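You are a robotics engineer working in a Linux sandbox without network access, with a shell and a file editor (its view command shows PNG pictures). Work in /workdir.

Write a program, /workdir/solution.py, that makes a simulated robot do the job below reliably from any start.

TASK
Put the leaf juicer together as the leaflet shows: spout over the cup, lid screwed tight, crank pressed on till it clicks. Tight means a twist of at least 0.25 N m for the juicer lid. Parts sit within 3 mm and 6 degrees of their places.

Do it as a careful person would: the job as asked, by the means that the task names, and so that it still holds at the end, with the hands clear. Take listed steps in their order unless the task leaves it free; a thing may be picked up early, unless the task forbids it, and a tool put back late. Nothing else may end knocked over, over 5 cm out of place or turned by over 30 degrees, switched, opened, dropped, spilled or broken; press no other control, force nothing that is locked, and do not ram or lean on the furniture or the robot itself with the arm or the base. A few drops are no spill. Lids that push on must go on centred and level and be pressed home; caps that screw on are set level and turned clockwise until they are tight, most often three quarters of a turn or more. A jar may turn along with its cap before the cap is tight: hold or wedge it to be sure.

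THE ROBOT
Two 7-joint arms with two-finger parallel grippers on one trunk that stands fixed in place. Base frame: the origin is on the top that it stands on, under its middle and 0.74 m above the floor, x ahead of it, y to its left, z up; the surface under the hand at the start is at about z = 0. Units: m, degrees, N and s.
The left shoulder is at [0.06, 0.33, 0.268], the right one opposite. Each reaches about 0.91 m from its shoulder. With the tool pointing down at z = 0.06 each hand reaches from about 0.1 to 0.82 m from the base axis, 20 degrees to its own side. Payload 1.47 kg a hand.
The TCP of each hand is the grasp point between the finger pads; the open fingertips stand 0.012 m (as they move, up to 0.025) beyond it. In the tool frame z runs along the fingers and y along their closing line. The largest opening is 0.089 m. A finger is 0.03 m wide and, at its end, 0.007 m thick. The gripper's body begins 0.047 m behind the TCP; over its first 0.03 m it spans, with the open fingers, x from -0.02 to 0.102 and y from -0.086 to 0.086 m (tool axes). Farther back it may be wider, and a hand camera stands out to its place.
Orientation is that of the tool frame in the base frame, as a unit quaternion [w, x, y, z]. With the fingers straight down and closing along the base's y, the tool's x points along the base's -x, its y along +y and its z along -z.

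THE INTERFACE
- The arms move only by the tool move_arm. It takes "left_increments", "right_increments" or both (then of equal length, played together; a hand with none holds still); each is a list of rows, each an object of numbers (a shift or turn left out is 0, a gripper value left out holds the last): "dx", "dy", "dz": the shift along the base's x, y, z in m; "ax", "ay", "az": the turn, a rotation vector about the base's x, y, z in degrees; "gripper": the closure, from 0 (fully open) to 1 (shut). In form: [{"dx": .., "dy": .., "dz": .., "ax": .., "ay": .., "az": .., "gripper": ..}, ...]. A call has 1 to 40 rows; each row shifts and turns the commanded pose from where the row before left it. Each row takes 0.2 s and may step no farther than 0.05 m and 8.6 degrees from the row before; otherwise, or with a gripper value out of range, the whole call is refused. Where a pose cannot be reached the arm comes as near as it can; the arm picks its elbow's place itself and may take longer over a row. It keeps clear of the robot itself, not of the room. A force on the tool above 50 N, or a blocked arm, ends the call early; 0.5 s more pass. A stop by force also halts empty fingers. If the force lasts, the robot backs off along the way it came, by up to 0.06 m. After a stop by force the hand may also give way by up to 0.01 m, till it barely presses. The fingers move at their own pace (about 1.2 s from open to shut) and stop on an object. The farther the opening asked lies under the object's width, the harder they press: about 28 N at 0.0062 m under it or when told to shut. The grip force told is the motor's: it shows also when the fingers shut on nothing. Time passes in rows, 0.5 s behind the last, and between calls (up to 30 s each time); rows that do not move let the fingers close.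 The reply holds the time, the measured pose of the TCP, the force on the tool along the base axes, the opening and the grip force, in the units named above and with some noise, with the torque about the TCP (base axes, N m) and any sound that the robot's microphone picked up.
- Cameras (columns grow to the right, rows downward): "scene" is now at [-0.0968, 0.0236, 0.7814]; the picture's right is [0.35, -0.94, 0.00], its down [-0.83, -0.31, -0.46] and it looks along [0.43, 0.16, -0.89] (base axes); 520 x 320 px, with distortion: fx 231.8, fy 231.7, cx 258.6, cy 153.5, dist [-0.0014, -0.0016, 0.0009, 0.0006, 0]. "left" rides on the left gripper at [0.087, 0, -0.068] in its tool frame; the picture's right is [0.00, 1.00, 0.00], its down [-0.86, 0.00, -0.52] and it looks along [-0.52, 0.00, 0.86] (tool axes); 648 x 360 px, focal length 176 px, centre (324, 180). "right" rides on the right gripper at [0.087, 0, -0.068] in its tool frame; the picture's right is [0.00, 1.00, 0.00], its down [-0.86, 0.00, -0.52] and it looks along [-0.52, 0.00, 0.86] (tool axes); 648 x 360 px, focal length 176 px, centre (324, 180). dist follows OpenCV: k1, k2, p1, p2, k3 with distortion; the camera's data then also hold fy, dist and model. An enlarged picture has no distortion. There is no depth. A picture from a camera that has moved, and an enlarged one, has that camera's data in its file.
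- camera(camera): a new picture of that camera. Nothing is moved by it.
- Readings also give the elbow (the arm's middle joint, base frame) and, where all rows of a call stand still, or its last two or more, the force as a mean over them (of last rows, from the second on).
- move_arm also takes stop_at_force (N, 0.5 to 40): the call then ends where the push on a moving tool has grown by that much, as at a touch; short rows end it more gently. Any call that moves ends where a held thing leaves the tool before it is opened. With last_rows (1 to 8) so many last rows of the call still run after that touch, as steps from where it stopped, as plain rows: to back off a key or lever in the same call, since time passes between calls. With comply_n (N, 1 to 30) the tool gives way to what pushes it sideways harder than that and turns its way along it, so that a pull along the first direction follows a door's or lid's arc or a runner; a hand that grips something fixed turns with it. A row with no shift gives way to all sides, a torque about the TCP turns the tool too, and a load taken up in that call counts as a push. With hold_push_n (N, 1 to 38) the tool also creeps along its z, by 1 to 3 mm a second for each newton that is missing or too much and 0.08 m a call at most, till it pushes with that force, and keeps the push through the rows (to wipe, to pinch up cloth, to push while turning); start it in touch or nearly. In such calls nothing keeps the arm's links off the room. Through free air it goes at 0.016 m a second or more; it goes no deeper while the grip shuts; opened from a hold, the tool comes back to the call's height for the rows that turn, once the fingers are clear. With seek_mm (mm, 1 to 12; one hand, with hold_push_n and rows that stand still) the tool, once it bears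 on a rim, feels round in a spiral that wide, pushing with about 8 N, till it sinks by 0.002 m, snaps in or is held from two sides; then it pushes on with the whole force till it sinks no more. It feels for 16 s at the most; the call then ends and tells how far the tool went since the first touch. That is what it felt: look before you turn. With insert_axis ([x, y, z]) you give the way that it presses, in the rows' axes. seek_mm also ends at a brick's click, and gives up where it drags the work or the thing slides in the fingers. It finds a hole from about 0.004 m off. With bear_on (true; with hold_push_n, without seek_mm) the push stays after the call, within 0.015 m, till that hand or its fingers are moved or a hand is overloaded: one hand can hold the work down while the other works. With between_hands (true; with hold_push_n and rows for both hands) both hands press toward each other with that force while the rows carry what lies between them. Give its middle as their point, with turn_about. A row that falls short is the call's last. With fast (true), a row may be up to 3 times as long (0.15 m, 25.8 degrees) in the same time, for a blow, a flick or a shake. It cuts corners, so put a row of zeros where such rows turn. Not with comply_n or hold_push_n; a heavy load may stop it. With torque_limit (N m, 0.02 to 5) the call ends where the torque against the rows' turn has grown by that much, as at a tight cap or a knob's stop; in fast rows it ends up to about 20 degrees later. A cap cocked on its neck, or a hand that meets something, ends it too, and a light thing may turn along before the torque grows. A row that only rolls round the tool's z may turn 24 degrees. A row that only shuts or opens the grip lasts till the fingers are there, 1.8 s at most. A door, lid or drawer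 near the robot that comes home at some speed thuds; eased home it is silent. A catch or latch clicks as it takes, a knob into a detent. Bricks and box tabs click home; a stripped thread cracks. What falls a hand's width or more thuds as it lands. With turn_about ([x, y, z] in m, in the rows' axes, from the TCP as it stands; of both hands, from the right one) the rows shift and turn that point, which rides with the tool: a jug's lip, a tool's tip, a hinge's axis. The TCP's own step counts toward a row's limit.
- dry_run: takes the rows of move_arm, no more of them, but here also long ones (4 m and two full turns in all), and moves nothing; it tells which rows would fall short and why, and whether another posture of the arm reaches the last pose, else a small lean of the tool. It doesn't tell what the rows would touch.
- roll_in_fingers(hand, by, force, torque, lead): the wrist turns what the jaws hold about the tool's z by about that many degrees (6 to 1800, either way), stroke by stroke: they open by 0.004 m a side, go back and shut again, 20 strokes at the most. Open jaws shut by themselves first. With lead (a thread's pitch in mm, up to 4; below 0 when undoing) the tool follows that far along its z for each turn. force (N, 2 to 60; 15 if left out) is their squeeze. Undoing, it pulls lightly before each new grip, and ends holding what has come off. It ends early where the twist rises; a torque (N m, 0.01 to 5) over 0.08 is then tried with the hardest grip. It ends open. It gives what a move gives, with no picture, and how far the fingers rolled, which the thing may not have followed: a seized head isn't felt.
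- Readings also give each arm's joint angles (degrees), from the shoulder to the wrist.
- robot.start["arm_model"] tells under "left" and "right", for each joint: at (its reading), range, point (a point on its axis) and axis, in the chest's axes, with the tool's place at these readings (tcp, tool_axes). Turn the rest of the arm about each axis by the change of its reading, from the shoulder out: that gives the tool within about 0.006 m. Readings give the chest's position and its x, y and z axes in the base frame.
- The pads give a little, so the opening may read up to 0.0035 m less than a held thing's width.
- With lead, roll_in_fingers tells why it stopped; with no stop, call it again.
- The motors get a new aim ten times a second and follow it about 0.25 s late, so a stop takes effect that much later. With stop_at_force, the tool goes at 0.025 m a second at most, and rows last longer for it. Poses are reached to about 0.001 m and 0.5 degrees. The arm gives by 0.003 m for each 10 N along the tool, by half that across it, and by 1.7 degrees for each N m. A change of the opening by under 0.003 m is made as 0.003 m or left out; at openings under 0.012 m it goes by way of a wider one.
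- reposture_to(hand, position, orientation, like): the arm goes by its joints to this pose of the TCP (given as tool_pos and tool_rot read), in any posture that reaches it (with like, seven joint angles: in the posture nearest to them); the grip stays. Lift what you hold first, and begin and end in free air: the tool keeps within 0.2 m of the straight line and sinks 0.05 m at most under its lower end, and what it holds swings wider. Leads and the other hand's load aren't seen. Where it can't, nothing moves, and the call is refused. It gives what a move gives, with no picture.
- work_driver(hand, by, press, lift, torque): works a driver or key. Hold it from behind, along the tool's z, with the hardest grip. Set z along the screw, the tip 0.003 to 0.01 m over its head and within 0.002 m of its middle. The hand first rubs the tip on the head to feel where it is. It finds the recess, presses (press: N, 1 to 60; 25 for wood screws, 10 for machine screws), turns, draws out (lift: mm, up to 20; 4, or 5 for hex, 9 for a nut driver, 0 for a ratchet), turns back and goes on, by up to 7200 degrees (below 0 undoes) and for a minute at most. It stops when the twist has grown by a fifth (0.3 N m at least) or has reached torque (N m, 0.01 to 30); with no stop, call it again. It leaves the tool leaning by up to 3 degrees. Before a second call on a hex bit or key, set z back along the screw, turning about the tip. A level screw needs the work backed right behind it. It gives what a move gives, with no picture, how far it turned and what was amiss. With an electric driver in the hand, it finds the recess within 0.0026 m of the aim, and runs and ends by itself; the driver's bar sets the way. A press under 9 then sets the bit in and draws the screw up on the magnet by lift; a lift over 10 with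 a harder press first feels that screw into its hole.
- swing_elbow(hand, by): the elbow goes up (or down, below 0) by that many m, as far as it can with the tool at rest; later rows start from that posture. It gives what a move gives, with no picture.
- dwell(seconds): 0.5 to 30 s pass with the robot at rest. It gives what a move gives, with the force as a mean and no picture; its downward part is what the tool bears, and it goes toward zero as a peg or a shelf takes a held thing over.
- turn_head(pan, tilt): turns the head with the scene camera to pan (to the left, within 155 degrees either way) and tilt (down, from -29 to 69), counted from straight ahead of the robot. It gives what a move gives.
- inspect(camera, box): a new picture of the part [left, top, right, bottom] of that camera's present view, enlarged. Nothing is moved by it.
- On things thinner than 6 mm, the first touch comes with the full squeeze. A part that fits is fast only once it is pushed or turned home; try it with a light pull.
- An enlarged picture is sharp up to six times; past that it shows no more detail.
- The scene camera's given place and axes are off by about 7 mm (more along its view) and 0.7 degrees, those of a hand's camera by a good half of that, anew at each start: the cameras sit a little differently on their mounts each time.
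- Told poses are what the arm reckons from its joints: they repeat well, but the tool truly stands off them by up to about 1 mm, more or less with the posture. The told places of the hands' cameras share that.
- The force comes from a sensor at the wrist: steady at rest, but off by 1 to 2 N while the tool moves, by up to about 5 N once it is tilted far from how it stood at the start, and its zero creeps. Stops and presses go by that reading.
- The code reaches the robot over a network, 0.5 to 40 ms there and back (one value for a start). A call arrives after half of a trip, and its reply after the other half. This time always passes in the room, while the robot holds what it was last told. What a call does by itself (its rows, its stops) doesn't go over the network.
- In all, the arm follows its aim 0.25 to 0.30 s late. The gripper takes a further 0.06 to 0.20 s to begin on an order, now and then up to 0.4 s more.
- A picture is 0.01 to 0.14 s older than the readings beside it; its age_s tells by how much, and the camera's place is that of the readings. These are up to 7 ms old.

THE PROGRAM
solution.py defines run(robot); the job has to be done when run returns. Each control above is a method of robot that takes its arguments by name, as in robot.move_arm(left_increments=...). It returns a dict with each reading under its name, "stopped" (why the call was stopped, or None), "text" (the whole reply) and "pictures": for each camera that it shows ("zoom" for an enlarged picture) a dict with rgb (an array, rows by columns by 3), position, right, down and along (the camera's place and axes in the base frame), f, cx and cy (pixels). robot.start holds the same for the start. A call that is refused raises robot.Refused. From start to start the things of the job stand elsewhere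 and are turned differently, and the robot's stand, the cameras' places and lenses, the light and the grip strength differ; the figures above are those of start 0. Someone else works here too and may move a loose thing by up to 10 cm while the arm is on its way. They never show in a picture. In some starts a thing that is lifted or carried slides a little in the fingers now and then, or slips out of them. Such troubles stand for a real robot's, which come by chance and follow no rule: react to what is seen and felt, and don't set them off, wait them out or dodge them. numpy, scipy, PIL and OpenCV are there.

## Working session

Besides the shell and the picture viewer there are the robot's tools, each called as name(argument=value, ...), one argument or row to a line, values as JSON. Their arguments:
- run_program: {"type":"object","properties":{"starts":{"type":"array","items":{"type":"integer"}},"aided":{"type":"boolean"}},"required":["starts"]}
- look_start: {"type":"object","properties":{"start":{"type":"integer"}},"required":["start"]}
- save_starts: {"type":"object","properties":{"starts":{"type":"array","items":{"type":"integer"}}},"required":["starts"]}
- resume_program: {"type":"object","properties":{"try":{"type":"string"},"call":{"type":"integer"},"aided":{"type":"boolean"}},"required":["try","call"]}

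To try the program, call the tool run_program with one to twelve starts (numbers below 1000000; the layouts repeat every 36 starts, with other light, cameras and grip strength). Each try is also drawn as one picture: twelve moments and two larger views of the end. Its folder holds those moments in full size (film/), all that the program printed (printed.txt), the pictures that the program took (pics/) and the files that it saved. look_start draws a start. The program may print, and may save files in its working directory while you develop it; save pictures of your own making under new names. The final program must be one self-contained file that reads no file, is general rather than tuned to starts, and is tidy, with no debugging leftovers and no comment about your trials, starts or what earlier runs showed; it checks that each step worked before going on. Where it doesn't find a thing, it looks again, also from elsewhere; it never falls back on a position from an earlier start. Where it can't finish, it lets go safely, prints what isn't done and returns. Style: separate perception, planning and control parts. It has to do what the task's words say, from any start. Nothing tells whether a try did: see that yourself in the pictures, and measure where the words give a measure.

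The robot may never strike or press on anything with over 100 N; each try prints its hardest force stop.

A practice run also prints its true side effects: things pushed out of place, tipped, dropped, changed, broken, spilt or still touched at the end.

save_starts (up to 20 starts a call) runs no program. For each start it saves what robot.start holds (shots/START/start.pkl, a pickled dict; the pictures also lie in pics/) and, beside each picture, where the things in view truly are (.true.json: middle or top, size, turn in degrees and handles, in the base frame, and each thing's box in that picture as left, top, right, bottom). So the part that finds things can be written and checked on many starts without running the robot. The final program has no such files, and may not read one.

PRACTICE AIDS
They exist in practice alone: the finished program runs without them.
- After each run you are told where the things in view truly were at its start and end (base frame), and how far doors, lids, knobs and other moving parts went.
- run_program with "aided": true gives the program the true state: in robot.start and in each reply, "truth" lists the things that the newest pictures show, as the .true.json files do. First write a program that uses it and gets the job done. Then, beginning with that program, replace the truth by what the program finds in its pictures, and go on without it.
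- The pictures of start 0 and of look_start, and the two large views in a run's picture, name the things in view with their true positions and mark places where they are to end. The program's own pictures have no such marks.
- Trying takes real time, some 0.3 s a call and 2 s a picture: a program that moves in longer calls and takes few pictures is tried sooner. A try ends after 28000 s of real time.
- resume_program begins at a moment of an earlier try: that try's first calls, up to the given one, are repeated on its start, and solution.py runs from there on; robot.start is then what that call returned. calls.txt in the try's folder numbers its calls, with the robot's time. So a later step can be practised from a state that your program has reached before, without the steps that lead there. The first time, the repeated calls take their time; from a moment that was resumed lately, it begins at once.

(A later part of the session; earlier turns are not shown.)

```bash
        """Looks over the table from more and more places until these things are found."""
        world = self.world
        points = world.table_points(0.04, 0.04, 0.025)
        points = points[room_at(points, world.things() + world.stands()) > 0.015]
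        interest = np.ones(len(points))
        if around is not None:
            interest += 20 * (np.linalg.norm(points[:, :2] - around[:2], axis=1) < 0.15)
        for view in seen:
            interest *= np.where(self.covered_by(view, points), 0.2, 1)
        for side, view in self.tour(points, interest, lambda: all(thing in world.places for thing in things), rounds):
            self.eyes.examine(side, view, (base, *SEARCH_ORDER), any_rest)

    def tour(self, points, interest, enough, rounds=8):
        """Views of the hands' cameras, each from where most is to be seen that is still of interest."""
        lookouts = None
        for _ in range(rounds):
            if enough():
                return
            lookouts = lookouts or self.airspace.lookouts(points)
            merits = [sight @ interest / (8 + effort(posture - self.world.postures[side]))
                      for side, posture, sight in lookouts]
            side, posture, sight = lookouts.pop(int(np.argmax(merits)))
            try:
                self.motion.fingers(side, WIDEST)
                self.motion.travel(side, posture)
            except Trouble:
                interest *= np.where(sight, 0.8, 1)
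                continue
            view = self.eyes.look(side)
            if view:
                interest *= np.where(self.covered_by(view, points), 0.15, np.where(sight, 0.6, 1))
                yield side, view

    def covered_by(self, view, points):
        rest_of_view = view.behind(self.world.things())
        corners = points + 0.02 * np.r_[np.eye(3), -np.eye(3)][:, None]
        return rest_of_view.sees(view.project(corners)).all(0) & (view.pixel_size(points) < 4.5 * MM)

    # ---- taking a part up and setting it down ----

    def approach(self, part):
        """Brings a hand over a part, going after it if it has been moved. Gives the move to make."""
        world, looked = self.world, None
        for _ in range(6):
            if part not in world.places:
                raise Trouble(f"the {part.name} isn't where it was")
            move = self.planner.next_move(part)
            side, above = move.side, shift(z=move.pick.lift) @ move.pick.tool
            if looked == side and distance(world.tools[side], above) < 0.03 and angle_between(world.tools[side], above) < 20:
                self.motion.make_way(side, [move.pick.down, move.drop.above, move.drop.down])
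                return move
            self.motion.fingers(side, WIDEST)
            self.motion.travel(side, move.pick.above, [move.pick.down, move.drop.above, move.drop.down])
            self.eyes.recheck(side, part)
            looked = side
        raise Trouble(f"no hand came to rest over the {part.name}")

    def pick(self, move):
        world, motion, part, side, grip = self.world, self.motion, move.part, move.side, move.grip
        motion.fingers(side, (grip.width + grip.spare) * MM)
        tool = move.pick.tool
        lowest = apply(tool, gripper(round(grip.width + grip.spare)).skin)[:, 2].min()
        clear = apply(world.places[part], part.shape.skin)[:, 2].max() + 0.012 - lowest
        motion.reach(side, shift(z=move.pick.lift) @ tool)
        motion.reach(side, shift(z=max(clear, LOW_THINGS + 0.01 - lowest)) @ tool)
        if motion.lower(side, shift(z=clear) @ tool, gentle=0):
            raise Trouble(f"the hand met something over the {part.name}")
        view = self.eyes.close_up(side, apply(world.places[part], part.shape.skin), 0.012)
        fit = self.eyes.locate(view, part, (2, 2, 0.7), (0.3, 0.3, 2))
        if fit.agreement < 0.3:
            raise Trouble(f"the {part.name} isn't under the hand")
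        world.places[part] = laid_like(fit.frame, world.places[part])
        tool = world.places[part] @ move.hold
        motion.reach(side, shift(z=clear) @ tool)
        motion.lower(side, tool)
        if distance(world.tools[side], tool) > 3 * MM:
            raise Trouble(f"the fingers didn't get round the {part.name}")
        motion.fingers(side, (grip.width - 10) * MM)
        if not -4.5 < world.openings[side] / MM - grip.width < 3:
            raise Trouble(f"the fingers didn't close on the {part.name}")
        grasp = inverse(world.tools[side]) @ world.places.pop(part)
        world.loads[side] = (part, shift(y=inverse(move.hold)[1, 3] - grasp[1, 3]) @ grasp)
        motion.rise(side, tool[2, 3] + move.pick.lift)
        self.see_load(side)

    def see_load(self, side, *more_points):
        """Measures the part in the fingers, in a view that holds some more points too. Gives the view."""
        part = self.world.loads[side][0]
        points = np.vstack([apply(self.world.load_pose(side), part.shape.skin), *more_points])
        view = self.eyes.close_up(side, points, 0.008)
        self.motion.check_load(side)
        if not self.eyes.locate_load(side, view):
            raise Trouble(f"the {part.name} doesn't sit in the fingers as it should")
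        return view

    def tool_for(self, side, place):
        """The tool pose that brings the part in the fingers to this pose."""
        return place @ inverse(self.world.loads[side][1])

    def release(self, move):
        side = move.side
        self.world.places[move.part] = self.world.load_pose(side)
        del self.world.loads[side]
        self.motion.fingers(side, (move.grip.width + min(move.grip.spare, 12)) * MM)

    def withdraw(self, move):
        self.motion.rise(move.side, move.drop.tool[2, 3] + move.drop.lift)

    def set_down(self, move):
        side = move.side
        self.see_load(side)
        tool = self.tool_for(side, move.target)
        self.motion.reach(side, shift(z=LOW_THINGS + 0.01) @ tool)
        self.motion.lower(side, shift(z=-3 * MM) @ tool, gentle=0.008)
        if self.world.tools[side][2, 3] - tool[2, 3] > 5 * MM:
            raise Trouble(f"something is in the way of the {move.part.name}")
        self.release(move)
        self.world.places[move.part] = move.target
        self.withdraw(move)

    # ---- fitting a part ----

    def gauge_base(self, side):
        """Measures the base with this hand's camera, once; what is already on it goes along."""
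        world = self.world
        if side not in self.gauged:
            before = world.places[base]
            view = self.eyes.close_up(side, apply(before, BASE.skin), 0.025)
            fit = self.eyes.locate(view, base, (2, 2, 0.7) if self.gauged else (8, 8, 0.7), (0.2, 0.2, 2))
            if fit.agreement < 0.3:
                raise Trouble("the base isn't seen where it should be")
            change = laid_like(fit.frame, before) @ inverse(before)
            for thing in (base, *world.fitted):
                world.places[thing] = change @ world.places[thing]
            self.gauged.add(side)

    def over(self, side, part, guide, z):
        """The tool pose that holds a part level at this height, in line with a guide."""
        world = self.world
        centre = world.places[guide] @ inverse(guide.seat_pose) @ part.seat_pose
        yaw = yaw_of(world.places[base] if part.keyed else world.load_pose(side))
        return self.tool_for(side, flat_pose(*centre[:2, 3], z, yaw))

    def line_up(self, side, part, guide, z):
        """Brings a part in line with a guide, measuring both in the same picture."""
        world = self.world
        self.motion.lower(side, self.over(side, part, guide, z), gentle=0)
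        for _ in range(3):
            rim = apply(world.places[guide], guide.shape.skin)
            view = self.see_load(side, rim[np.linalg.norm(rim - world.load_pose(side)[:3, 3], axis=1) < 0.06])
            fit = self.eyes.locate(view, guide, (1.2, 1.2, 0.5), (0.2, 0.2, 1))
            if fit.agreement < 0.25:
                raise Trouble(f"the {guide.name} isn't seen where it should be")
            world.places[guide] = laid_like(fit.frame, world.places[guide])
            before, target = world.tools[side], self.over(side, part, guide, z)
            self.motion.glide(side, target, 0.002, stop_at_force=6)
            if np.linalg.norm((target - before)[:2, 3]) < 1.2 * MM and angle_between(before, target) < 1.5:
                return

    def slide_in(self, side, part, guide, entry, bottom, last):
        """Lowers a part past the height at which it meets a guide, down to another."""
        enough = entry - max(1.8 * MM, 0.3 * (entry - bottom)) if last else bottom + MM
        for attempt in range(3):
            self.line_up(side, part, guide, entry + STANDOFF)
            touched = self.motion.lower(side, self.over(side, part, guide, bottom - 4 * MM * last), gentle=0.01 * last)
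            if touched and self.world.load_pose(side)[2, 3] > enough and attempt:
                self.motion.press(side, 8, seek_mm=3)
                self.motion.lower(side, shift(z=bottom - 4 * MM * last - self.world.load_pose(side)[2, 3])
                                  @ self.world.tools[side], gentle=0.01)
            if self.world.load_pose(side)[2, 3] <= enough:
                return
            self.motion.rise(side, self.over(side, part, guide, entry + STANDOFF)[2, 3])
        raise Trouble(f"the {part.name} doesn't go onto the {guide.name}")

    def fit_in(self, move):
        world, side, part = self.world, move.side, move.part
        self.gauge_base(side)
        self.see_load(side)
        guide, entry = part.guides[0]
        self.motion.reach(side, self.over(side, part, guide, world.load_pose(side)[2, 3]))
        bottoms = [entry * MM + STANDOFF for _, entry in part.guides[1:]] + [part.seat[1] * MM]
        for (guide, entry), bottom in zip(part.guides, bottoms):
            self.slide_in(side, part, guide, entry * MM, bottom, bottom == bottoms[-1])
        if part is lid:
            self.screw_on(move)
        elif part is crank:
            self.click_on(move)
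        else:
            self.release(move)
        self.withdraw(move)
        self.inspect(side, part)

    def screw_on(self, move):
        world, side = self.world, move.side
        self.motion.press(side, 5)
        self.release(move)
        for _ in range(3):
            reply = self.link("roll_in_fingers", hand=side, by=1080, force=25, torque=LID_TORQUE, lead=4)
            if "torque asked" in reply["text"]:
                break
        else:
            raise Trouble("the lid doesn't get tight")
        world.places[lid] = shift(z=LID_TIGHT_Z - world.places[lid][2, 3]) @ world.places[lid]
        self.motion.fingers(side, (move.grip.width + 14) * MM)

    def click_on(self, move):
        world, motion, side = self.world, self.motion, move.side
        clicked = "snap" in motion.press(side, 26)
        self.release(move)
        for force in (30, 38):
            if clicked:
                break
            hub = world.places[crank]
            tool = hub @ Grip(0, (0, 0, 20.6)).hold(yaw_of(inverse(hub) @ world.tools[side] @ TOOL_DOWN))
            motion.rise(side, tool[2, 3] + 0.008)
            motion.fingers(side, 0)
            motion.lower(side, shift(z=-4 * MM) @ tool)
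            clicked = "snap" in motion.press(side, force, rows=15)
        if not clicked:
            raise Trouble("the crank didn't click")
        world.places[crank] = shift(z=CRANK_HOME_Z - world.places[crank][2, 3]) @ world.places[crank]

    def inspect(self, side, part):
        """Checks in a picture that a part sits in its place."""
        world = self.world
        seat = world.places[base] @ part.seat_pose
        seat[2, 3] = {lid: LID_TIGHT_Z, crank: CRANK_HOME_Z}.get(part, seat[2, 3])
        world.places[part] = flat_pose(*seat[:3, 3], yaw_of(world.places[part]))
        self.motion.fingers(side, WIDEST)
        view = self.eyes.close_up(side, apply(world.places[part], part.shape.skin), 0.02)
        fit = self.eyes.locate(view, part, (1.5, 1.5, 1.5), (2, 2, 2))
        if fit.agreement < 0.25:
            del world.places[part]
            raise Trouble(f"the {part.name} isn't in the juicer")
        if distance(fit.frame, seat) > 3.5 * MM or tilt_of(fit.frame) > 5:
            world.places[part] = fit.frame
            raise Trouble(f"the {part.name} sits askew")
        world.places[part] = laid_like(fit.frame, world.places[part])
        world.fitted.append(part)

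    # ---- the steps, and what to do when one goes wrong ----

    def add(self, part):
        """Gets one part into the juicer, trying again after trouble."""
        world, failures, last_seen, upset = self.world, 0, None, False
        while part not in world.fitted:
            move = None
            try:
                if part not in world.places:
                    self.seek([part], around=last_seen, any_rest=upset)
                if part not in world.places:
                    upset = True
                    raise Trouble(f"the {part.name} wasn't found")
                last_seen = world.places[part][:3, 3]
                move = self.approach(part)
                self.pick(move)
                self.motion.travel(move.side, move.drop.above, [move.drop.down])
                (self.fit_in if move.seats else self.set_down)(move)
            except Trouble as trouble:
                print(f"Trouble: {trouble}.")
                failures += 1
                if move:
                    last_seen, upset = world.tools[move.side][:3, 3], True
                    self.recover(move)
                if failures == 6:
                    raise

    def recover(self, move):
        """Leaves the hand of a failed move empty and high up."""
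        world, side, part = self.world, move.side, move.part
        if side not in world.loads:
            self.motion.fingers(side, min(WIDEST, max(world.openings[side], move.grip.width * MM) + 0.012))
        near = min((move.pick, move.drop), key=lambda site: distance(site.tool, world.tools[side]))
        self.motion.rise(side, near.tool[2, 3] + near.lift)
        if side in world.loads:
            back = dataclasses.replace(move, drop=move.pick, target=move.pick.tool @ inverse(move.hold))
            self.motion.travel(side, back.drop.above, [back.drop.down])
            self.set_down(back)

    def stand_clear(self):
        """Takes both hands away from the juicer."""
        world = self.world
        for side in SIDES:
            if base in world.places and distance(world.tools[side], world.places[base] @ shift(z=0.2)) < 0.2:
                self.motion.rise(side, 0.36)


def run(robot):
    job = Job(robot)
    try:
        job.calibrate()
        job.look_round()
        for part in PARTS:
            job.add(part)
        print("The juicer is put together.")
    except Trouble as trouble:
        left_over = ", ".join(part.name for part in PARTS if part not in job.world.fitted)
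        print(f"Giving up: {trouble}. Not fitted: {left_over}.")
    job.stand_clear()
E
cat > dev/trace.py <<'E'


# ---- development tracing ----
import time as _t
np.set_printoptions(precision=1, suppress=True, linewidth=200)
_J = {}
def _n(): return _J.get('n', 0)
def _p(*a): print(f'[{_n()}]', *a)
def _wrap(cls, name, show):
    f = getattr(cls, name)
    def g(self, *a, **k):
        t = _t.process_time(); r = f(self, *a, **k); show(self, a, k, r, _t.process_time() - t); return r
    setattr(cls, name, g)
def _fr(F): return f'{F[:3,3]*1000} yaw {yaw_of(F):.0f} tilt {tilt_of(F):.1f}'
def _count(self, a, k, r, t):
    _J['n'] = _n() + 1
    if a[0] in ('roll_in_fingers',) or 'hold_push_n' in k or (r.get('stopped') and 'as was asked' not in r['stopped']) or 'heard' in r['text']:
        _p('   reply', a[0], {x: y for x, y in k.items() if 'incr' not in x and x not in ('like', 'orientation', 'position')}, [l[:330] for l in r['text'].split('\n') if not l.startswith(('left_', 'right_', 'chest', 'head', 'clock', 'stops so far'))])
_wrap(Link, '__call__', _count)
_wrap(Eyes, 'calibrate', lambda s, a, k, r, t: _p('calib', a[0], r, twist_of(s.lenses[a[0]].correction) * 1000))
_wrap(Eyes, 'find_leaflet', lambda s, a, k, r, t: _p('leaflet', _fr(s.world.places[leaflet]) if leaflet in s.world.places else None, 'table', _fr(s.world.table)))
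_m0 = measure; _last = []
def measure(sights, slack, tries=3):
    f = _m0(sights, slack, tries); _last.append((f, slack, sights)); del _last[:-6]; return f
def _conf(s, a, k, r, t):
    fs = [(f, sg) for f, sl, sg in _last if sg[0][1] is a[1].shape]; _last.clear()
    _p('confirm', a[0], a[1].name, r, _fr(s.world.places[a[1]]) if r else a[2] * 1000, ' '.join(f'({f.agreement:.2f} {likeness(sg[0][0], sg[0][1], f.frame[None], 1)[0]:.2f} v{f.in_view:.1f})' for f, sg in fs[-3:]))
_wrap(Eyes, 'confirm', _conf)
def _dev():
    f, sl, _ = _last[-1]; d = twist_of(inverse(sl.pivot) @ f.frame @ inverse(sl.expected) @ sl.pivot)
    return f'agr {f.agreement:.2f} v{f.in_view:.1f} d {d[:3]*1000} {np.degrees(d[3:])}'
_wrap(Eyes, 'locate', lambda s, a, k, r, t: _p('  locate', a[1].name, _dev(), _fr(r.frame)))
_wrap(Eyes, 'locate_load', lambda s, a, k, r, t: _p('  load', s.world.loads[a[0]][0].name, _dev(), _fr(s.world.load_pose(a[0]))))
_wrap(Planner, 'next_move', lambda s, a, k, r, t: _p('plan', a[0].name, r.side, 'pitch', r.grip.pitch, 'seat' if r.seats else 'stage ' + _fr(r.target), f'cost {r.cost:.1f} ({r.pick.cost:.1f} {r.drop.cost:.1f}) {t:.1f}s'))
def _fol(s, a, k, r, t):
    e = np.degrees(s.world.postures[a[0]] - a[1][-1]); _p('  go', a[0], len(a[1]), np.degrees(a[1][-1]).round(), 'off %.0f' % abs(e).max())
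_wrap(Motion, 'follow', _fol)
def _low(s, a, k, r, t):
    if r: _p('  touched', '%.1f above target' % (1000 * (s.world.tools[a[0]][2, 3] - a[1][2, 3])), _fr(s.world.load_pose(a[0])) if a[0] in s.world.loads else '')
_wrap(Motion, 'lower', _low)
E
cat > dev/build.sh <<'E'
#!/bin/sh
# build.sh [final]
cd /workdir
if [ "$1" = final ]; then cat src/*.py > solution.py; else cat src/*.py dev/trace.py dev/rec.py > solution.py; fi
python3 -c "import ast;ast.parse(open('/workdir/solution.py').read())"; wc -l solution.py
E
chmod +x dev/build.sh; dev/build.sh
python3 - <<'E'
s=open('/workdir/dev/lib.py').read()
a=s.index('def bodies'); b=s.index('def overlay')
s=s[:a]+s[b:]
a=s.index('def calib'); b=s.index('cv2.setNumThreads')
s=s[:a]+s[b:]
s=s.replace("v.rgb[:,:,::-1]","v.picture.rgb.astype(np.uint8)[:,:,::-1]").replace("v.shows(","v.picture.shows(")
open('/workdir/dev/lib.py','w').write(s)
E
cat > tmp/plan.py <<'E'
exec(open('/workdir/dev/lib.py').read())
rooms=pickle.load(open('tmp/rooms.pkl','rb'))
def world_for(s):
    st,tr=shot(s); w=World(st); F,LF,B=rooms.get(s+36,rooms[s])
    if s==0: LF=None; B=rooms[0][2]
    if s==5: B=rooms[5][2]; LF=rooms[5][1]
    w.table=F; w.places[leaflet]=truepose(tr['juicer leaflet']) if 'juicer leaflet' in tr else LF; w.places[base]=B
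    for n,t in tr.items():
        if 'leaflet' not in n: w.places[NAMES[n]]=truepose(t)
    return w
def simulate(s,verbose=False):
    w=world_for(s); A=Airspace(w); P=Planner(w,A); log=[]; t0=time.time()
    class L:
        def __call__(self,c,hand=None,like=None,**k):
            w.postures[hand]=np.radians(like); w.tools[hand]=w.arms[hand].tools(w.postures[hand][None])[0]; legs.append(hand[0]); return {'stopped':None}
    M=Motion(L(),w,A); M.check_load=lambda s:None
    for part in PARTS:
        if part not in w.places: log.append(part.name+'?'); w.places[part]=w.places[base]@part.seat_pose; w.fitted.append(part); continue
        for k in range(3):
            legs=[]
            try:
                m=P.next_move(part); w.openings[m.side]=WIDEST
                M.travel(m.side,m.pick.above,[m.pick.down,m.drop.above,m.drop.down]); w.loads[m.side]=(part,inverse(m.hold)); del w.places[part]; w.openings[m.side]=m.grip.width*MM
                M.travel(m.side,m.drop.above,[m.drop.down]); del w.loads[m.side]; w.places[part]=m.target
                log.append(f"{part.name[:3]}{'' if m.seats else '*'}:{''.join(legs)} {m.pick.cost:.1f}/{m.drop.cost:.1f}")
                if m.seats: break
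            except Trouble as e:
                log.append(f'{part.name} FAIL {e}'); w.loads.clear(); w.places[part]=w.places[base]@part.seat_pose; break
        w.fitted.append(part)
    print(s,f'{time.time()-t0:.0f}s',' | '.join(log),flush=True)
if __name__=='__main__':
    for s in eval(sys.argv[1]): simulate(s)
E
time python3 tmp/plan.py "(27,0,1,2,3,4)"
```

```text
2037 solution.py
27 45s cup:rrlll 0.9/0.0 | sie:lrrr 0.4/5.1 | bow:rrrrll 0.0/0.0 | basket FAIL the right arm has no free way | seal ring FAIL neither hand can bring the seal ring to its place | auger FAIL the right arm has no free way | lid FAIL the right arm has no free way | crank FAIL neither hand can bring the crank to its place
0 91s cup:rll 0.0/0.0 | sie:ll 0.0/1.4 | bow:rrrr 0.0/0.0 | bas:rrrrrr 1.6/2.6 | seal ring FAIL neither hand can bring the seal ring to its place | aug:rlll 0.1/0.1 | lid:ll 0.0/0.9 | crank FAIL neither hand can bring the crank to its place
1 127s cup*:lrrr 0.7/0.0 | cup FAIL the left arm has no free way | sie*:lrr 0.0/0.0 | sie:ll 0.0/2.2 | bowl FAIL the left arm has no free way | bas:rlr 0.0/3.1 | seal ring FAIL neither hand can bring the seal ring to its place | aug:rrrlll 0.0/0.1 | lid FAIL the right arm has no free way | crank FAIL neither hand can bring the crank to its place
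2 82s cup:rr 2.1/0.1 | sie:rr 0.0/1.5 | bow:lll 0.0/0.0 | bas:rrrllll 1.2/2.6 | seal ring FAIL neither hand can bring the seal ring to its place | aug:lll 0.0/0.1 | lid:lrrr 0.0/0.9 | crank FAIL neither hand can bring the crank to its place
3 57s cup:ll 0.0/1.9 | sie:llrrl 0.0/2.8 | bow:rll 0.0/0.0 | bas:ll 0.0/2.6 | seal ring FAIL neither hand can bring the seal ring to its place | aug:ll 1.0/0.1 | lid:lrrr 0.6/1.6 | crank FAIL neither hand can bring the crank to its place
4 130s cup:rr 0.0/0.1 | sie:rr 0.0/1.5 | bow:lll 0.0/0.0 | basket FAIL the right arm has no free way | seal ring FAIL neither hand can bring the seal ring to its place | auger FAIL the right arm has no free way | lid:llll 0.0/0.9 | crank FAIL neither hand can bring the crank to its place
real	8m53.113s
user	8m49.173s
sys	0m0.112s
```

```bash
cd /workdir && wc -l src/* && cat src/10_geometry.py src/20_models.py src/22_things.py
```

```text
   298 src/10_geometry.py
   102 src/20_models.py
    79 src/22_things.py
    71 src/25_arm.py
    54 src/27_world.py
   186 src/30_views.py
    68 src/35_fit.py
   128 src/40_detect.py
   164 src/45_eyes.py
   144 src/50_routes.py
   186 src/55_grasps.py
   126 src/60_control.py
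   366 src/70_job.py
  1972 total
"""Puts the leaf juicer together with two arms.

The parts of the program, in order: geometry, models of the things and of the robot, perception,
planning, control, and the job itself.
"""

import collections
import dataclasses
import functools
import heapq
import itertools
import math

import cv2
import numpy as np
from scipy.spatial.transform import Rotation

MM = 0.001
X_AXIS, Y_AXIS, Z_AXIS = np.eye(3)
SIDES = ("left", "right")


class Trouble(Exception):
    """A step didn't work out."""


# ======================================================================================
# Geometry: poses are 4 x 4 matrices, lengths are metres, angles are degrees
# ======================================================================================

def pose(position=(0, 0, 0), rotation=None):
    result = np.eye(4)
    result[:3, 3] = position
    if rotation is not None:
        result[:3, :3] = rotation
    return result


def shift(x=0.0, y=0.0, z=0.0):
    return pose((x, y, z))


def turn(axis, angle):
    return pose(rotation=Rotation.from_rotvec(np.multiply(axis, angle), degrees=True).as_matrix())


def flat_pose(x, y, z=0.0, yaw=0.0):
    """A level pose, or an array of them if any argument is an array."""
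    x, y, z, yaw = np.broadcast_arrays(x, y, z, np.radians(yaw))
    result = np.tile(np.eye(4), (*x.shape, 1, 1))
    result[..., :3, 3] = np.stack([x, y, z], -1)
    result[..., 0, 0] = result[..., 1, 1] = np.cos(yaw)
    result[..., 1, 0], result[..., 0, 1] = np.sin(yaw), -np.sin(yaw)
    return result


def inverse(frame):
    return pose(-frame[:3, :3].T @ frame[:3, 3], frame[:3, :3].T)


def apply(frame, points):
    """Points carried by a pose, or by each of an array of poses."""
    if frame.ndim == 2:
        return np.asarray(points) @ frame[:3, :3].T + frame[:3, 3]
    return points @ frame[:, :3, :3].transpose(0, 2, 1) + frame[:, None, :3, 3]


def twist_pose(twist):
    """Pose of a small motion: three shifts, then a rotation vector in radians."""
    return pose(twist[:3], Rotation.from_rotvec(twist[3:]).as_matrix())


def twist_of(frame):
    return np.r_[frame[:3, 3], Rotation.from_matrix(frame[:3, :3]).as_rotvec()]


def yaw_of(frame):
    return np.degrees(np.arctan2(frame[..., 1, 0], frame[..., 0, 0]))


def tilt_of(frame):
    return np.degrees(np.arccos(np.clip(frame[..., 2, 2], -1, 1)))


def angle_between(first, second):
    return np.degrees(Rotation.from_matrix(first[:3, :3].T @ second[:3, :3]).magnitude())


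def distance(first, second):
    return np.linalg.norm(first[:3, 3] - second[:3, 3])


def wrap(angle):
    return (angle + 180.0) % 360.0 - 180.0


def unit(vectors):
    return vectors / (np.linalg.norm(vectors, axis=-1, keepdims=True) + 1e-12)


def grid(*axes):
    """All combinations of the values on these axes, one row each."""
    return np.stack(np.meshgrid(*axes, indexing="ij"), -1).reshape(-1, len(axes))


class Lathe:
    """A solid of revolution about a line along z, from its (radius, z) profile in mm.

    The profile runs up the outside first. Only the corners listed in `creases` show as edges.
    """

    def __init__(self, profile, paint=None, at=(0, 0), creases=None):
        self.profile, self.paint = np.array(profile, float) * MM, paint
        self.origin = np.array([*at, 0.0]) * MM
        chosen = range(len(profile)) if creases is None else creases
        self.circles = sorted({tuple(self.profile[i]) for i in chosen if self.profile[i, 0] > 0})

    def edges(self, eye, spacing):
        """Points, tangents and outward nudges along the creases and the outline seen from eye."""
        found = []
        for radius, z in self.circles:
            phi = np.linspace(0, 2 * np.pi, int(2 * np.pi * radius / spacing) + 4, endpoint=False)
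            radial = np.c_[np.cos(phi), np.sin(phi), 0 * phi]
            found.append((radius * radial + z * Z_AXIS, np.c_[-radial[:, 1], radial[:, 0], 0 * phi], 0 * radial))
        eye = eye - self.origin
        for (r0, z0), (r1, z1) in zip(self.profile, self.profile[1:]):
            if z1 - z0 < 2 * MM:
                continue
            cosine = (r0 + (r1 - r0) / (z1 - z0) * (eye[2] - z0)) / (np.hypot(*eye[:2]) + 1e-9)
            if abs(cosine) >= 1:
                continue
            count = int((z1 - z0) / spacing) + 1
            share = (np.arange(count)[:, None] + 0.5) / count
            for side in (-1, 1):
                phi = np.arctan2(eye[1], eye[0]) + side * np.arccos(cosine)
                radial = np.array([np.cos(phi), np.sin(phi), 0])
                foot, along = r0 * radial + z0 * Z_AXIS, (r1 - r0) * radial + (z1 - z0) * Z_AXIS
                found.append((foot + share * along, np.tile(unit(along), (count, 1)),
                              np.tile(0.2 * MM * radial, (count, 1))))
        return [(points + self.origin, tangents, nudges) for points, tangents, nudges in found]

    def first_hit(self, starts, rays, beyond):
        """How far each unit ray runs until it meets the surface, farther than `beyond`."""
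        starts = starts - self.origin
        nearest = np.full(len(rays), np.inf)
        aa = (rays[:, :2] ** 2).sum(1)
        ab = (rays[:, :2] * starts[:, :2]).sum(1)
        bb = (starts[:, :2] ** 2).sum(1)
        with np.errstate(divide="ignore", invalid="ignore"):
            for (r0, z0), (r1, z1) in zip(self.profile, self.profile[1:]):
                if abs(z1 - z0) < 1e-7:
                    t = (z0 - starts[:, 2]) / rays[:, 2]
                    squared = aa * t * t + 2 * ab * t + bb
                    hits = [(t, (squared >= min(r0, r1) ** 2) & (squared <= max(r0, r1) ** 2))]
                else:
                    slope = (r1 - r0) / (z1 - z0)
                    width, growth = r0 + slope * (starts[:, 2] - z0), slope * rays[:, 2]
                    a, b = aa - growth ** 2, ab - width * growth
                    root = np.sqrt(b * b - a * (bb - width ** 2))
                    hits = [(t, abs(starts[:, 2] + t * rays[:, 2] - (z0 + z1) / 2) <= abs(z1 - z0) / 2)
                            for t in ((-b - root) / a, (-b + root) / a)]
                for t, inside in hits:
                    nearest = np.where(inside & (t > beyond) & (t < nearest), t, nearest)
        return nearest

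    def gap(self, points):
        """How far points lie outside the cylinder round this solid; below zero inside it."""
        (_, low), (radius, high) = self.profile.min(0), self.profile.max(0)
        aside = np.hypot(points[..., 0] - self.origin[0], points[..., 1] - self.origin[1]) - radius
        above = abs(points[..., 2] - (low + high) / 2) - (high - low) / 2
        return np.hypot(np.maximum(aside, 0), np.maximum(above, 0)) + np.minimum(np.maximum(aside, above), 0)

    def skin(self, spacing):
        points = []
        for (r0, z0), (r1, z1) in zip(self.profile, self.profile[1:]):
            for share in np.linspace(0, 1, int(np.hypot(r1 - r0, z1 - z0) / spacing) + 2):
                radius, z = r0 + share * (r1 - r0), z0 + share * (z1 - z0)
                phi = np.linspace(0, 2 * np.pi, 4 * int(np.pi / 2 * radius / spacing + 1), endpoint=False)
                points.append(np.c_[radius * np.cos(phi), radius * np.sin(phi), z + 0 * phi])
        return np.unique(np.round(np.vstack(points) + self.origin, 6), axis=0)


class Block:
    """A box from its x, y and z spans in mm. Its edges along the axes in `creases` show."""

    def __init__(self, x, y, z, paint=None, creases=""):
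        self.low, self.high = np.sort(np.array([x, y, z], float)).T * MM
        self.paint, self.creases = paint, creases

    def edges(self, eye, spacing):
        lines = [[corner, np.where(np.arange(3) == axis, self.high, corner)]
                 for axis in map("xyz".index, self.creases)
                 for corner in grid(*zip(self.low, self.high)) if corner[axis] == self.low[axis]]
        return Lines(*np.divide(lines, MM)).edges(eye, spacing)

    def first_hit(self, starts, rays, beyond):
        with np.errstate(divide="ignore", invalid="ignore"):
            low, high = (self.low - starts) / rays, (self.high - starts) / rays
            enter, leave = np.minimum(low, high).max(1), np.maximum(low, high).min(1)
        return np.where((leave > enter) & (leave > beyond), np.maximum(enter, beyond), np.inf)

    def gap(self, points):
        outside = np.maximum(self.low - points, points - self.high)
        return np.linalg.norm(np.maximum(outside, 0), axis=-1) + np.minimum(outside.max(-1), 0)

    def skin(self, spacing):
        points = grid(*[np.linspace(a, b, int((b - a) / spacing) + 2) for a, b in zip(self.low, self.high)])
        return points[((points == self.low) | (points == self.high)).any(1)]


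class Balls:
    """Spheres, from their centres and radii in metres."""

    def __init__(self, centres, radii):
        self.centres, self.radii = centres, radii

    def first_hit(self, starts, rays, beyond):
        along = rays @ self.centres.T - (rays * starts).sum(1, keepdims=True)
        squared = (starts ** 2).sum(1, keepdims=True) - 2 * starts @ self.centres.T + (self.centres ** 2).sum(1)
        inside = along ** 2 - squared + self.radii ** 2
        return np.where((inside > 0) & (along > beyond), along - np.sqrt(abs(inside)), np.inf).min(1)

    def gap(self, points):
        squared = (points ** 2).sum(-1, keepdims=True) - 2 * points @ self.centres.T + (self.centres ** 2).sum(1)
        return (np.sqrt(abs(squared)) - self.radii).min(-1)

    def skin(self, spacing):
        return np.vstack([self.centres + self.radii[:, None] * way for way in np.r_[np.eye(3), -np.eye(3)]])


class Lines:
    """Straight edges that belong to no solid of their own, as runs of corners in mm."""

    def __init__(self, *runs):
        self.ends = [(np.multiply(a, MM), np.multiply(b, MM)) for run in runs for a, b in zip(run, run[1:])]

    def edges(self, eye, spacing):
        found = []
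        for start, end in self.ends:
            count = int(np.linalg.norm(end - start) / spacing) + 1
            points = start + (np.arange(count)[:, None] + 0.5) / count * (end - start)
            found.append((points, np.tile(unit(end - start), (count, 1)), 0 * points))
        return found

    def skin(self, spacing):
        return np.vstack(self.ends)


class Shape:
    """Solids that move as one. A clear shape hides nothing, not even its own far edges."""

    def __init__(self, *solids, lines=None, clear=False):
        self.solids, self.clear = solids, clear
        self.drawn = solids + ((lines,) if lines else ())

    def first_hit(self, frame, starts, rays, beyond=0.0):
        """For each solid, how far the rays run until they meet it."""
        starts, rays = apply(inverse(frame), starts), rays @ frame[:3, :3]
        starts = np.broadcast_to(starts, rays.shape)
        return np.array([solid.first_hit(starts, rays, beyond) for solid in self.solids])

    def gap(self, frame, points):
        local = apply(inverse(frame), points)
        return np.min([solid.gap(local) for solid in self.solids], axis=0)

    def visible_edges(self, eye, spacing):
        """Edge points and their tangents that the shape doesn't hide from an eye in its own frame."""
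        pieces = [piece for solid in self.drawn for piece in solid.edges(eye, spacing)]
        points, tangents, nudges = map(np.vstack, zip(*pieces))
        if self.clear:
            return points, tangents
        starts = points + nudges
        seen = np.isinf(self.first_hit(np.eye(4), starts, unit(eye - starts), 0.3 * MM)).all(0)
        return points[seen], tangents[seen]

    def visible_patches(self, eye, count=26):
        """Points spread evenly over what an eye in the shape's frame sees of it, their paints, and a halo round it."""
        across = unit(np.cross(self.middle - eye, [0.01, 0.02, 1]))
        upward = unit(np.cross(across, self.middle - eye))
        plane = self.middle + grid(*[np.linspace(-1.25, 1.25, count) * self.radius] * 2) @ [across, upward]
        rays = unit(plane - eye)
        hits = self.first_hit(np.eye(4), eye, rays)
        met = np.isfinite(hits).any(0)
        paints = np.array([solid.paint for solid in self.solids])[hits.argmin(0)]
        cells = cv2.distanceTransform((~met).reshape(count, count).astype(np.uint8), cv2.DIST_L2, 3).ravel()
        return eye + rays[met] * hits.min(0)[met, None], paints[met], plane[(cells > 1.5) & (cells < 2.5)]

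    def skin(self):
        return np.vstack([solid.skin(14 * MM) for solid in self.solids or self.drawn])

    def middle(self):
        return (self.skin.min(0) + self.skin.max(0)) / 2

    def radius(self):
        return np.linalg.norm(self.skin - self.middle, axis=1).max() * 1.03


# ======================================================================================
# Models: the robot's body, the furniture and the juicer's parts (sizes in mm)
# ======================================================================================

WIDEST = 0.0888
TOOL_DOWN = turn(Y_AXIS, 180)
CAMERA_MOUNT = shift(0.087, 0, -0.068) @ turn(Y_AXIS, -31.13) @ turn(Z_AXIS, 90)
ARM_FOOT = Shape(Lathe([(0, 0), (64, 0), (64, 14), (0, 14)]), Lathe([(0, 14), (50, 14), (50, 320), (0, 320)]),
                 Block((-105, 0), (-25, 25), (10, 60)))
MAST = Shape(Lathe([(0, 0), (50, 0), (50, 88), (0, 88)]), Block((-110, 73), (-26, 26), (88, 107)),
             Balls(np.linspace((0, 0, 0.11), (-0.14, 0, 0.66), 30), np.full(30, 0.02)))

# Rods that fill out the right arm when it stands straight up: link, both ends measured from the
# shoulder, radius. The left arm is its mirror image.
ARM_RODS = (
    (2, (0, 82, 0), (0, 82, 50), 52),
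    (2, (0, 70, 80), (0, 0, 130), 50),
    (2, (0, 0, 130), (0, 0, 190), 48),
    (3, (0, 0, 190), (52, -20, 293), 50),
    (4, (52, 55, 293), (-25, 50, 380), 48),
    (4, (-25, 30, 400), (-25, 0, 450), 46),
    (5, (-25, 0, 450), (-25, 0, 540), 44),
    (5, (-25, 30, 570), (-25, 50, 636), 40),
    (6, (-25, -15, 636), (-101, 0, 636), 42),
    (6, (-101, 0, 610), (-101, 0, 690), 42),
    (7, (-101, 0, 715), (-101, 0, 730), 47),
)


def fingertip(opening):
    """How far the fingertips stand beyond the tool's centre point at this opening."""
    return np.sqrt(0.055 ** 2 - (opening / 2 - 0.0089) ** 2) - 0.03004


@functools.cache
def gripper(opening_mm):
    """The hand with its camera, in the tool's frame."""
    half, tip = opening_mm / 2, fingertip(opening_mm * MM) / MM
    fingers = [Block((-width, width), (side * inner, side * outer), span) for side in (1, -1)
               for width, inner, outer, span in ((16, half, half + 7, (tip - 41, tip)),
                                                 (9.5, half + 7, half + 14, (tip - 42, tip - 9)),
                                                 (16, half + 3, half + 22, (tip - 62, tip - 36)),
                                                 (8, half + 15, 60 + 0.64 * half, (-88, tip - 52)))]
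    return Shape(*fingers, Block((-28, 28), (-53, 53), (-100, -46)), Block((-38, 38), (-50, 50), (-150, -100)),
                 Block((-59, -30), (-17, 17), (-119, -82)), Block((35, 80), (-6, 6), (-126, -85)),
                 Block((74, 111), (-15, 15), (-99, -63)))


def hand_balls(opening):
    """Centres and radii of balls that wrap the hand, in the tool's frame."""
    half, tip = opening / MM / 2, fingertip(opening) / MM
    pairs = [(0, half + 6, tip - 15, 22), (0, half + 14, tip - 46, 26), (0, 0.64 * half + 36, -62, 30), (0, 22, -80, 42)]
    balls = np.array([(x, side * y, z, radius) for x, y, z, radius in pairs for side in (1, -1)]
                     + [(0, 0, -125, 54), (92, 0, -81, 29), (58, 0, -105, 26), (-44, 0, -100, 26)]) * MM
    return balls[:, :3], balls[:, 3]


def finger_outline(opening):
    """The fingers' edges that the hand's own camera sees against the background."""
    tip, runs = fingertip(opening) / MM, []
    for side in (1, -1):
        for run in ([(16.7, 7.05, -4), (16.7, 7.05, -9)], [(9.4, 13.75, -16), (9.4, 13.75, -34)],
                    [(13, 3.5, 1.3), (13, 6.5, 1.3)], [(9, 0, -2.2), (-9, 0, -2.2)],
                    [(-13.9, 0.15, -7), (-13.9, 0.15, -34)]):
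            runs.append([(x, side * (opening / MM / 2 + y), tip + z) for x, y, z in run])
    return Shape(lines=Lines(*runs), clear=True)


def square(half, z):
    return [(half, half, z), (-half, half, z), (-half, -half, z), (half, -half, z), (half, half, z)]


BASE = Shape(
    Block((-60, 116), (-50, 50), (2.2, 9), "pine", "xy"), Block((-57, 113), (-47, 47), (0, 12), "pine"),
    Block((-27, 27), (-27, 27), (12, 78), "pine"),
    *[Block(x, y, (78, 90), "pine") for side in ((19, 27), (-19, -27)) for x, y in ((side, (-27, 27)), ((-27, 27), side))],
    Lathe([(30.8, 12), (30.8, 15.6), (27.05, 15.6), (27.05, 12)], "pine", at=(66.7, 0)),
    *[Lathe([(4.5, 12), (2.9, 14.8), (0, 14.8)], "steel", at=(x, y), creases=[1]) for x in (-48, 104) for y in (-38, 38)],
    lines=Lines(square(27, 90), square(19, 90), square(19, 78), square(27, 12),
                *[[(x, y, 12), (x, y, 90)] for x in (-27, 27) for y in (-27, 27)]))
CUP = Shape(Lathe([(0, 0), (26, 0), (26, 52), (24.2, 52), (24.6, 2.4), (0, 2.4)], "glass"), clear=True)
SIEVE = Shape(Lathe([(0, 0), (20.2, 0), (22.2, 2.8), (22.2, 3.2), (0, 3.2)], "steel", creases=[1, 2]),
              Lathe([(22.2, 3.2), (22.2, 14), (26.75, 14), (26.75, 24), (23.6, 24), (19.5, 20), (19.5, 3.2)], "orange",
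                    creases=range(1, 7)))
BOWL = Shape(Lathe([(0, 13.5), (26, 13.5), (26, 70), (23.75, 70), (22.5, 68.7), (22.5, 18.4), (0, 18.4)], "white"),
             Block((-17.85, 17.85), (-17.85, 17.85), (0, 13.5), "white", "xyz"),
             Block((24, 58.2), (-7, 7), (14.5, 16.5), "white"),
             *[Block((24, 58.2), y, (14.5, 25.7), "white", "xy") for y in ((5.2, 7), (-5.2, -7))])
BASKET = Shape(Lathe([(0, 0), (19.8, 0), (21.8, 2), (21.8, 50.5), (21.8, 61), (20.25, 61)], "steel"),
               Lathe([(20.25, 61), (19, 59.7), (19, 2.7), (0, 2.7)], "dim", creases=[1, 2]))
RING = Shape(Lathe([(26, 0), (26, 9.8), (22.75, 9.8), (22.75, 0), (26, 0)], "red"))
AUGER = Shape(Lathe([(0, 0), (15, 0), (17.6, 2.1), (17.6, 50), (13.6, 50), (13.6, 55.4), (0, 55.4)], "brown",
                    creases=[1, 2, 5]),
              Lathe([(6, 55.4), (6, 103.1), (4.2, 105), (0, 105)], "steel"))
LID = Shape(Lathe([(26.7, 22.5), (26.7, 0), (30.2, 0), (30.2, 25.5), (7, 25.5), (7, 22.5), (26.7, 22.5)], "lime"),
            Lathe([(9.2, 25.5), (9.2, 42.8), (7.4, 42.8), (7.4, 25.5)], "lime", at=(-19.2, 0), creases=[0, 1, 2]))
CRANK = Shape(Lathe([(6.6, 15), (6.6, 0), (11, 0), (11, 19), (9.5, 20.6), (0, 20.6)], "steel", creases=[1, 2, 3, 4]),
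              Block((8, 57), (-7.4, 7.4), (0.2, 5.8), "steel", "x"),
              Lathe([(0, 0), (11, 0), (11, 7.3), (0, 7.3)], "steel", at=(65, 0)),
              Lathe([(8.2, 7.3), (11, 12.9), (11, 39.2), (8, 42.2), (0, 42.2)], "black", at=(65, 0)))

# The table's frame lies in the middle of its top, with y toward the wall behind it.
TABLE_HALF = np.array([0.70, 0.43])
TABLE = Shape(lines=Lines([(700, 430, 0), (-700, 430, 0), (-700, -430, 0), (700, -430, 0), (700, 430, 0)]), clear=True)
WALLS = Shape(Block((-1500, 1500), (430, 900), (-100, 1500)), Block((980, 1500), (-1500, 900), (-100, 1500)))
LEAFLET = Shape(Block((-210, 210), (0, 3), (0, 300), "paper", "xz"), Block((75, 195), (-1, 0), (12, 85), "pine", "xz"),
                Block((-195, -115), (-1, 0), (200, 240), "pine"),
                Block((-210, 210), (3, 165), (90, 140)), Block((-210, 210), (3, 90), (45, 225)))


@dataclasses.dataclass(frozen=True)
class Grip:
    """A way to hold a part, in mm and degrees."""

    width: float
    point: tuple           # where the fingers aim, in the part's frame
    pitch: float = 0       # angle of the fingers to the part's -z
    past: float = 0        # how far the fingertips go beyond the point
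    aside: float = 0       # how far the hand stands off the point along its closing line
    spare: float = 16      # how much wider the fingers come on
    bearings: tuple = tuple(range(0, 360, 15))
    seats: bool = True     # whether the part can be fitted from this grip

    def hold(self, bearing):
        """The tool's pose in the part's frame."""
        return (pose(np.multiply(self.point, MM)) @ turn(Z_AXIS, bearing) @ turn(Y_AXIS, self.pitch) @ TOOL_DOWN
                @ shift(0, self.aside * MM, self.past * MM - fingertip(self.width * MM)))


def righting_grips(width, height, past=8):
    """Slanted grips that stand a lying part up, and lay down one that is upside down."""
    return (Grip(width, (0, 0, height), pitch=65, past=past, seats=False),
            Grip(width, (0, 0, 26), pitch=-115, past=past, seats=False))


@dataclasses.dataclass(eq=False)
class Thing:
    name: str
    shape: Shape
    rests: tuple = ((0, 0),)   # tilt and roll of each way it can lie on the table
    usual: int = 1             # how many of the first rests are usual ones
    plain: bool = False        # whether it looks the same all round its z
    keyed: bool = False        # whether it fits only when turned like the base
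    grips: tuple = ()
    seat: tuple = (0, 0)       # x and z in the base's frame at which it comes to rest when put in
    guides: tuple = ()         # the things that it slides over or into, with the z at which it meets each

    def rest_poses(self):
        tipped = [turn(X_AXIS, tilt) @ turn(Z_AXIS, roll) for tilt, roll in self.rests]
        return [shift(z=-apply(frame, self.shape.skin)[:, 2].min()) @ frame for frame in tipped]

    @property
    def seat_pose(self):
        return shift(self.seat[0] * MM, 0, self.seat[1] * MM)


ANY_WAY_UP = ((0, 0), (90, 0), (180, 0))
leaflet = Thing("leaflet", LEAFLET, rests=((-27.8, 0),))
base = Thing("base", BASE)
cup = Thing("cup", CUP, ANY_WAY_UP, plain=True, seat=(66.7, 12), guides=((base, 15.6),),
            grips=(Grip(52, (0, 0, 30)), *righting_grips(52, 32)))
sieve = Thing("sieve", SIEVE, ((0, 0), (180, 0)), plain=True, seat=(66.7, 50), guides=((base, 64),),
              grips=(Grip(53.5, (0, 0, 15)),))
bowl = Thing("bowl", BOWL, ((0, 0), (90, -20), (90, 200), (180, 0)), keyed=True, seat=(0, 78), guides=((base, 90),),
             grips=(Grip(52, (0, 0, 46)), *righting_grips(52, 46)))
basket = Thing("basket", BASKET, ANY_WAY_UP, plain=True, seat=(0, 97), guides=((bowl, 148),),
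               grips=(Grip(43.6, (0, 0, 52)), *righting_grips(43.6, 36)))
ring = Thing("seal ring", RING, plain=True, seat=(0, 148), guides=((basket, 158),),
             grips=tuple(Grip(8.5, (0, 0, 5.5), aside=aside, spare=10.5) for aside in (21.5, -21.5)))
auger = Thing("auger", AUGER, ((0, 0), (90, 0)), plain=True, seat=(0, 99.5), guides=((basket, 158),),
              grips=(Grip(12, (0, 0, 76)), righting_grips(35.2, 32, past=5)[0]))
lid = Thing("lid", LID, seat=(0, 144), guides=((auger, 205), (ring, 158), (bowl, 148)),
            grips=(Grip(60.4, (0, 0, 9)),))
crank = Thing("crank", CRANK, ((90, 0), (-90, 0), (0, 0)), usual=2, seat=(0, 191.5), guides=((auger, 205),),
              grips=(Grip(22, (0, 0, 4), bearings=(0, 180)),
                     Grip(22, (65, 0, 26), pitch=65, past=3, bearings=(90, 270), seats=False)))
PARTS = (cup, sieve, bowl, basket, ring, auger, lid, crank)
SEARCH_ORDER = (lid, sieve, ring, auger, bowl, cup, basket, crank)   # those that could pass for others come last
```

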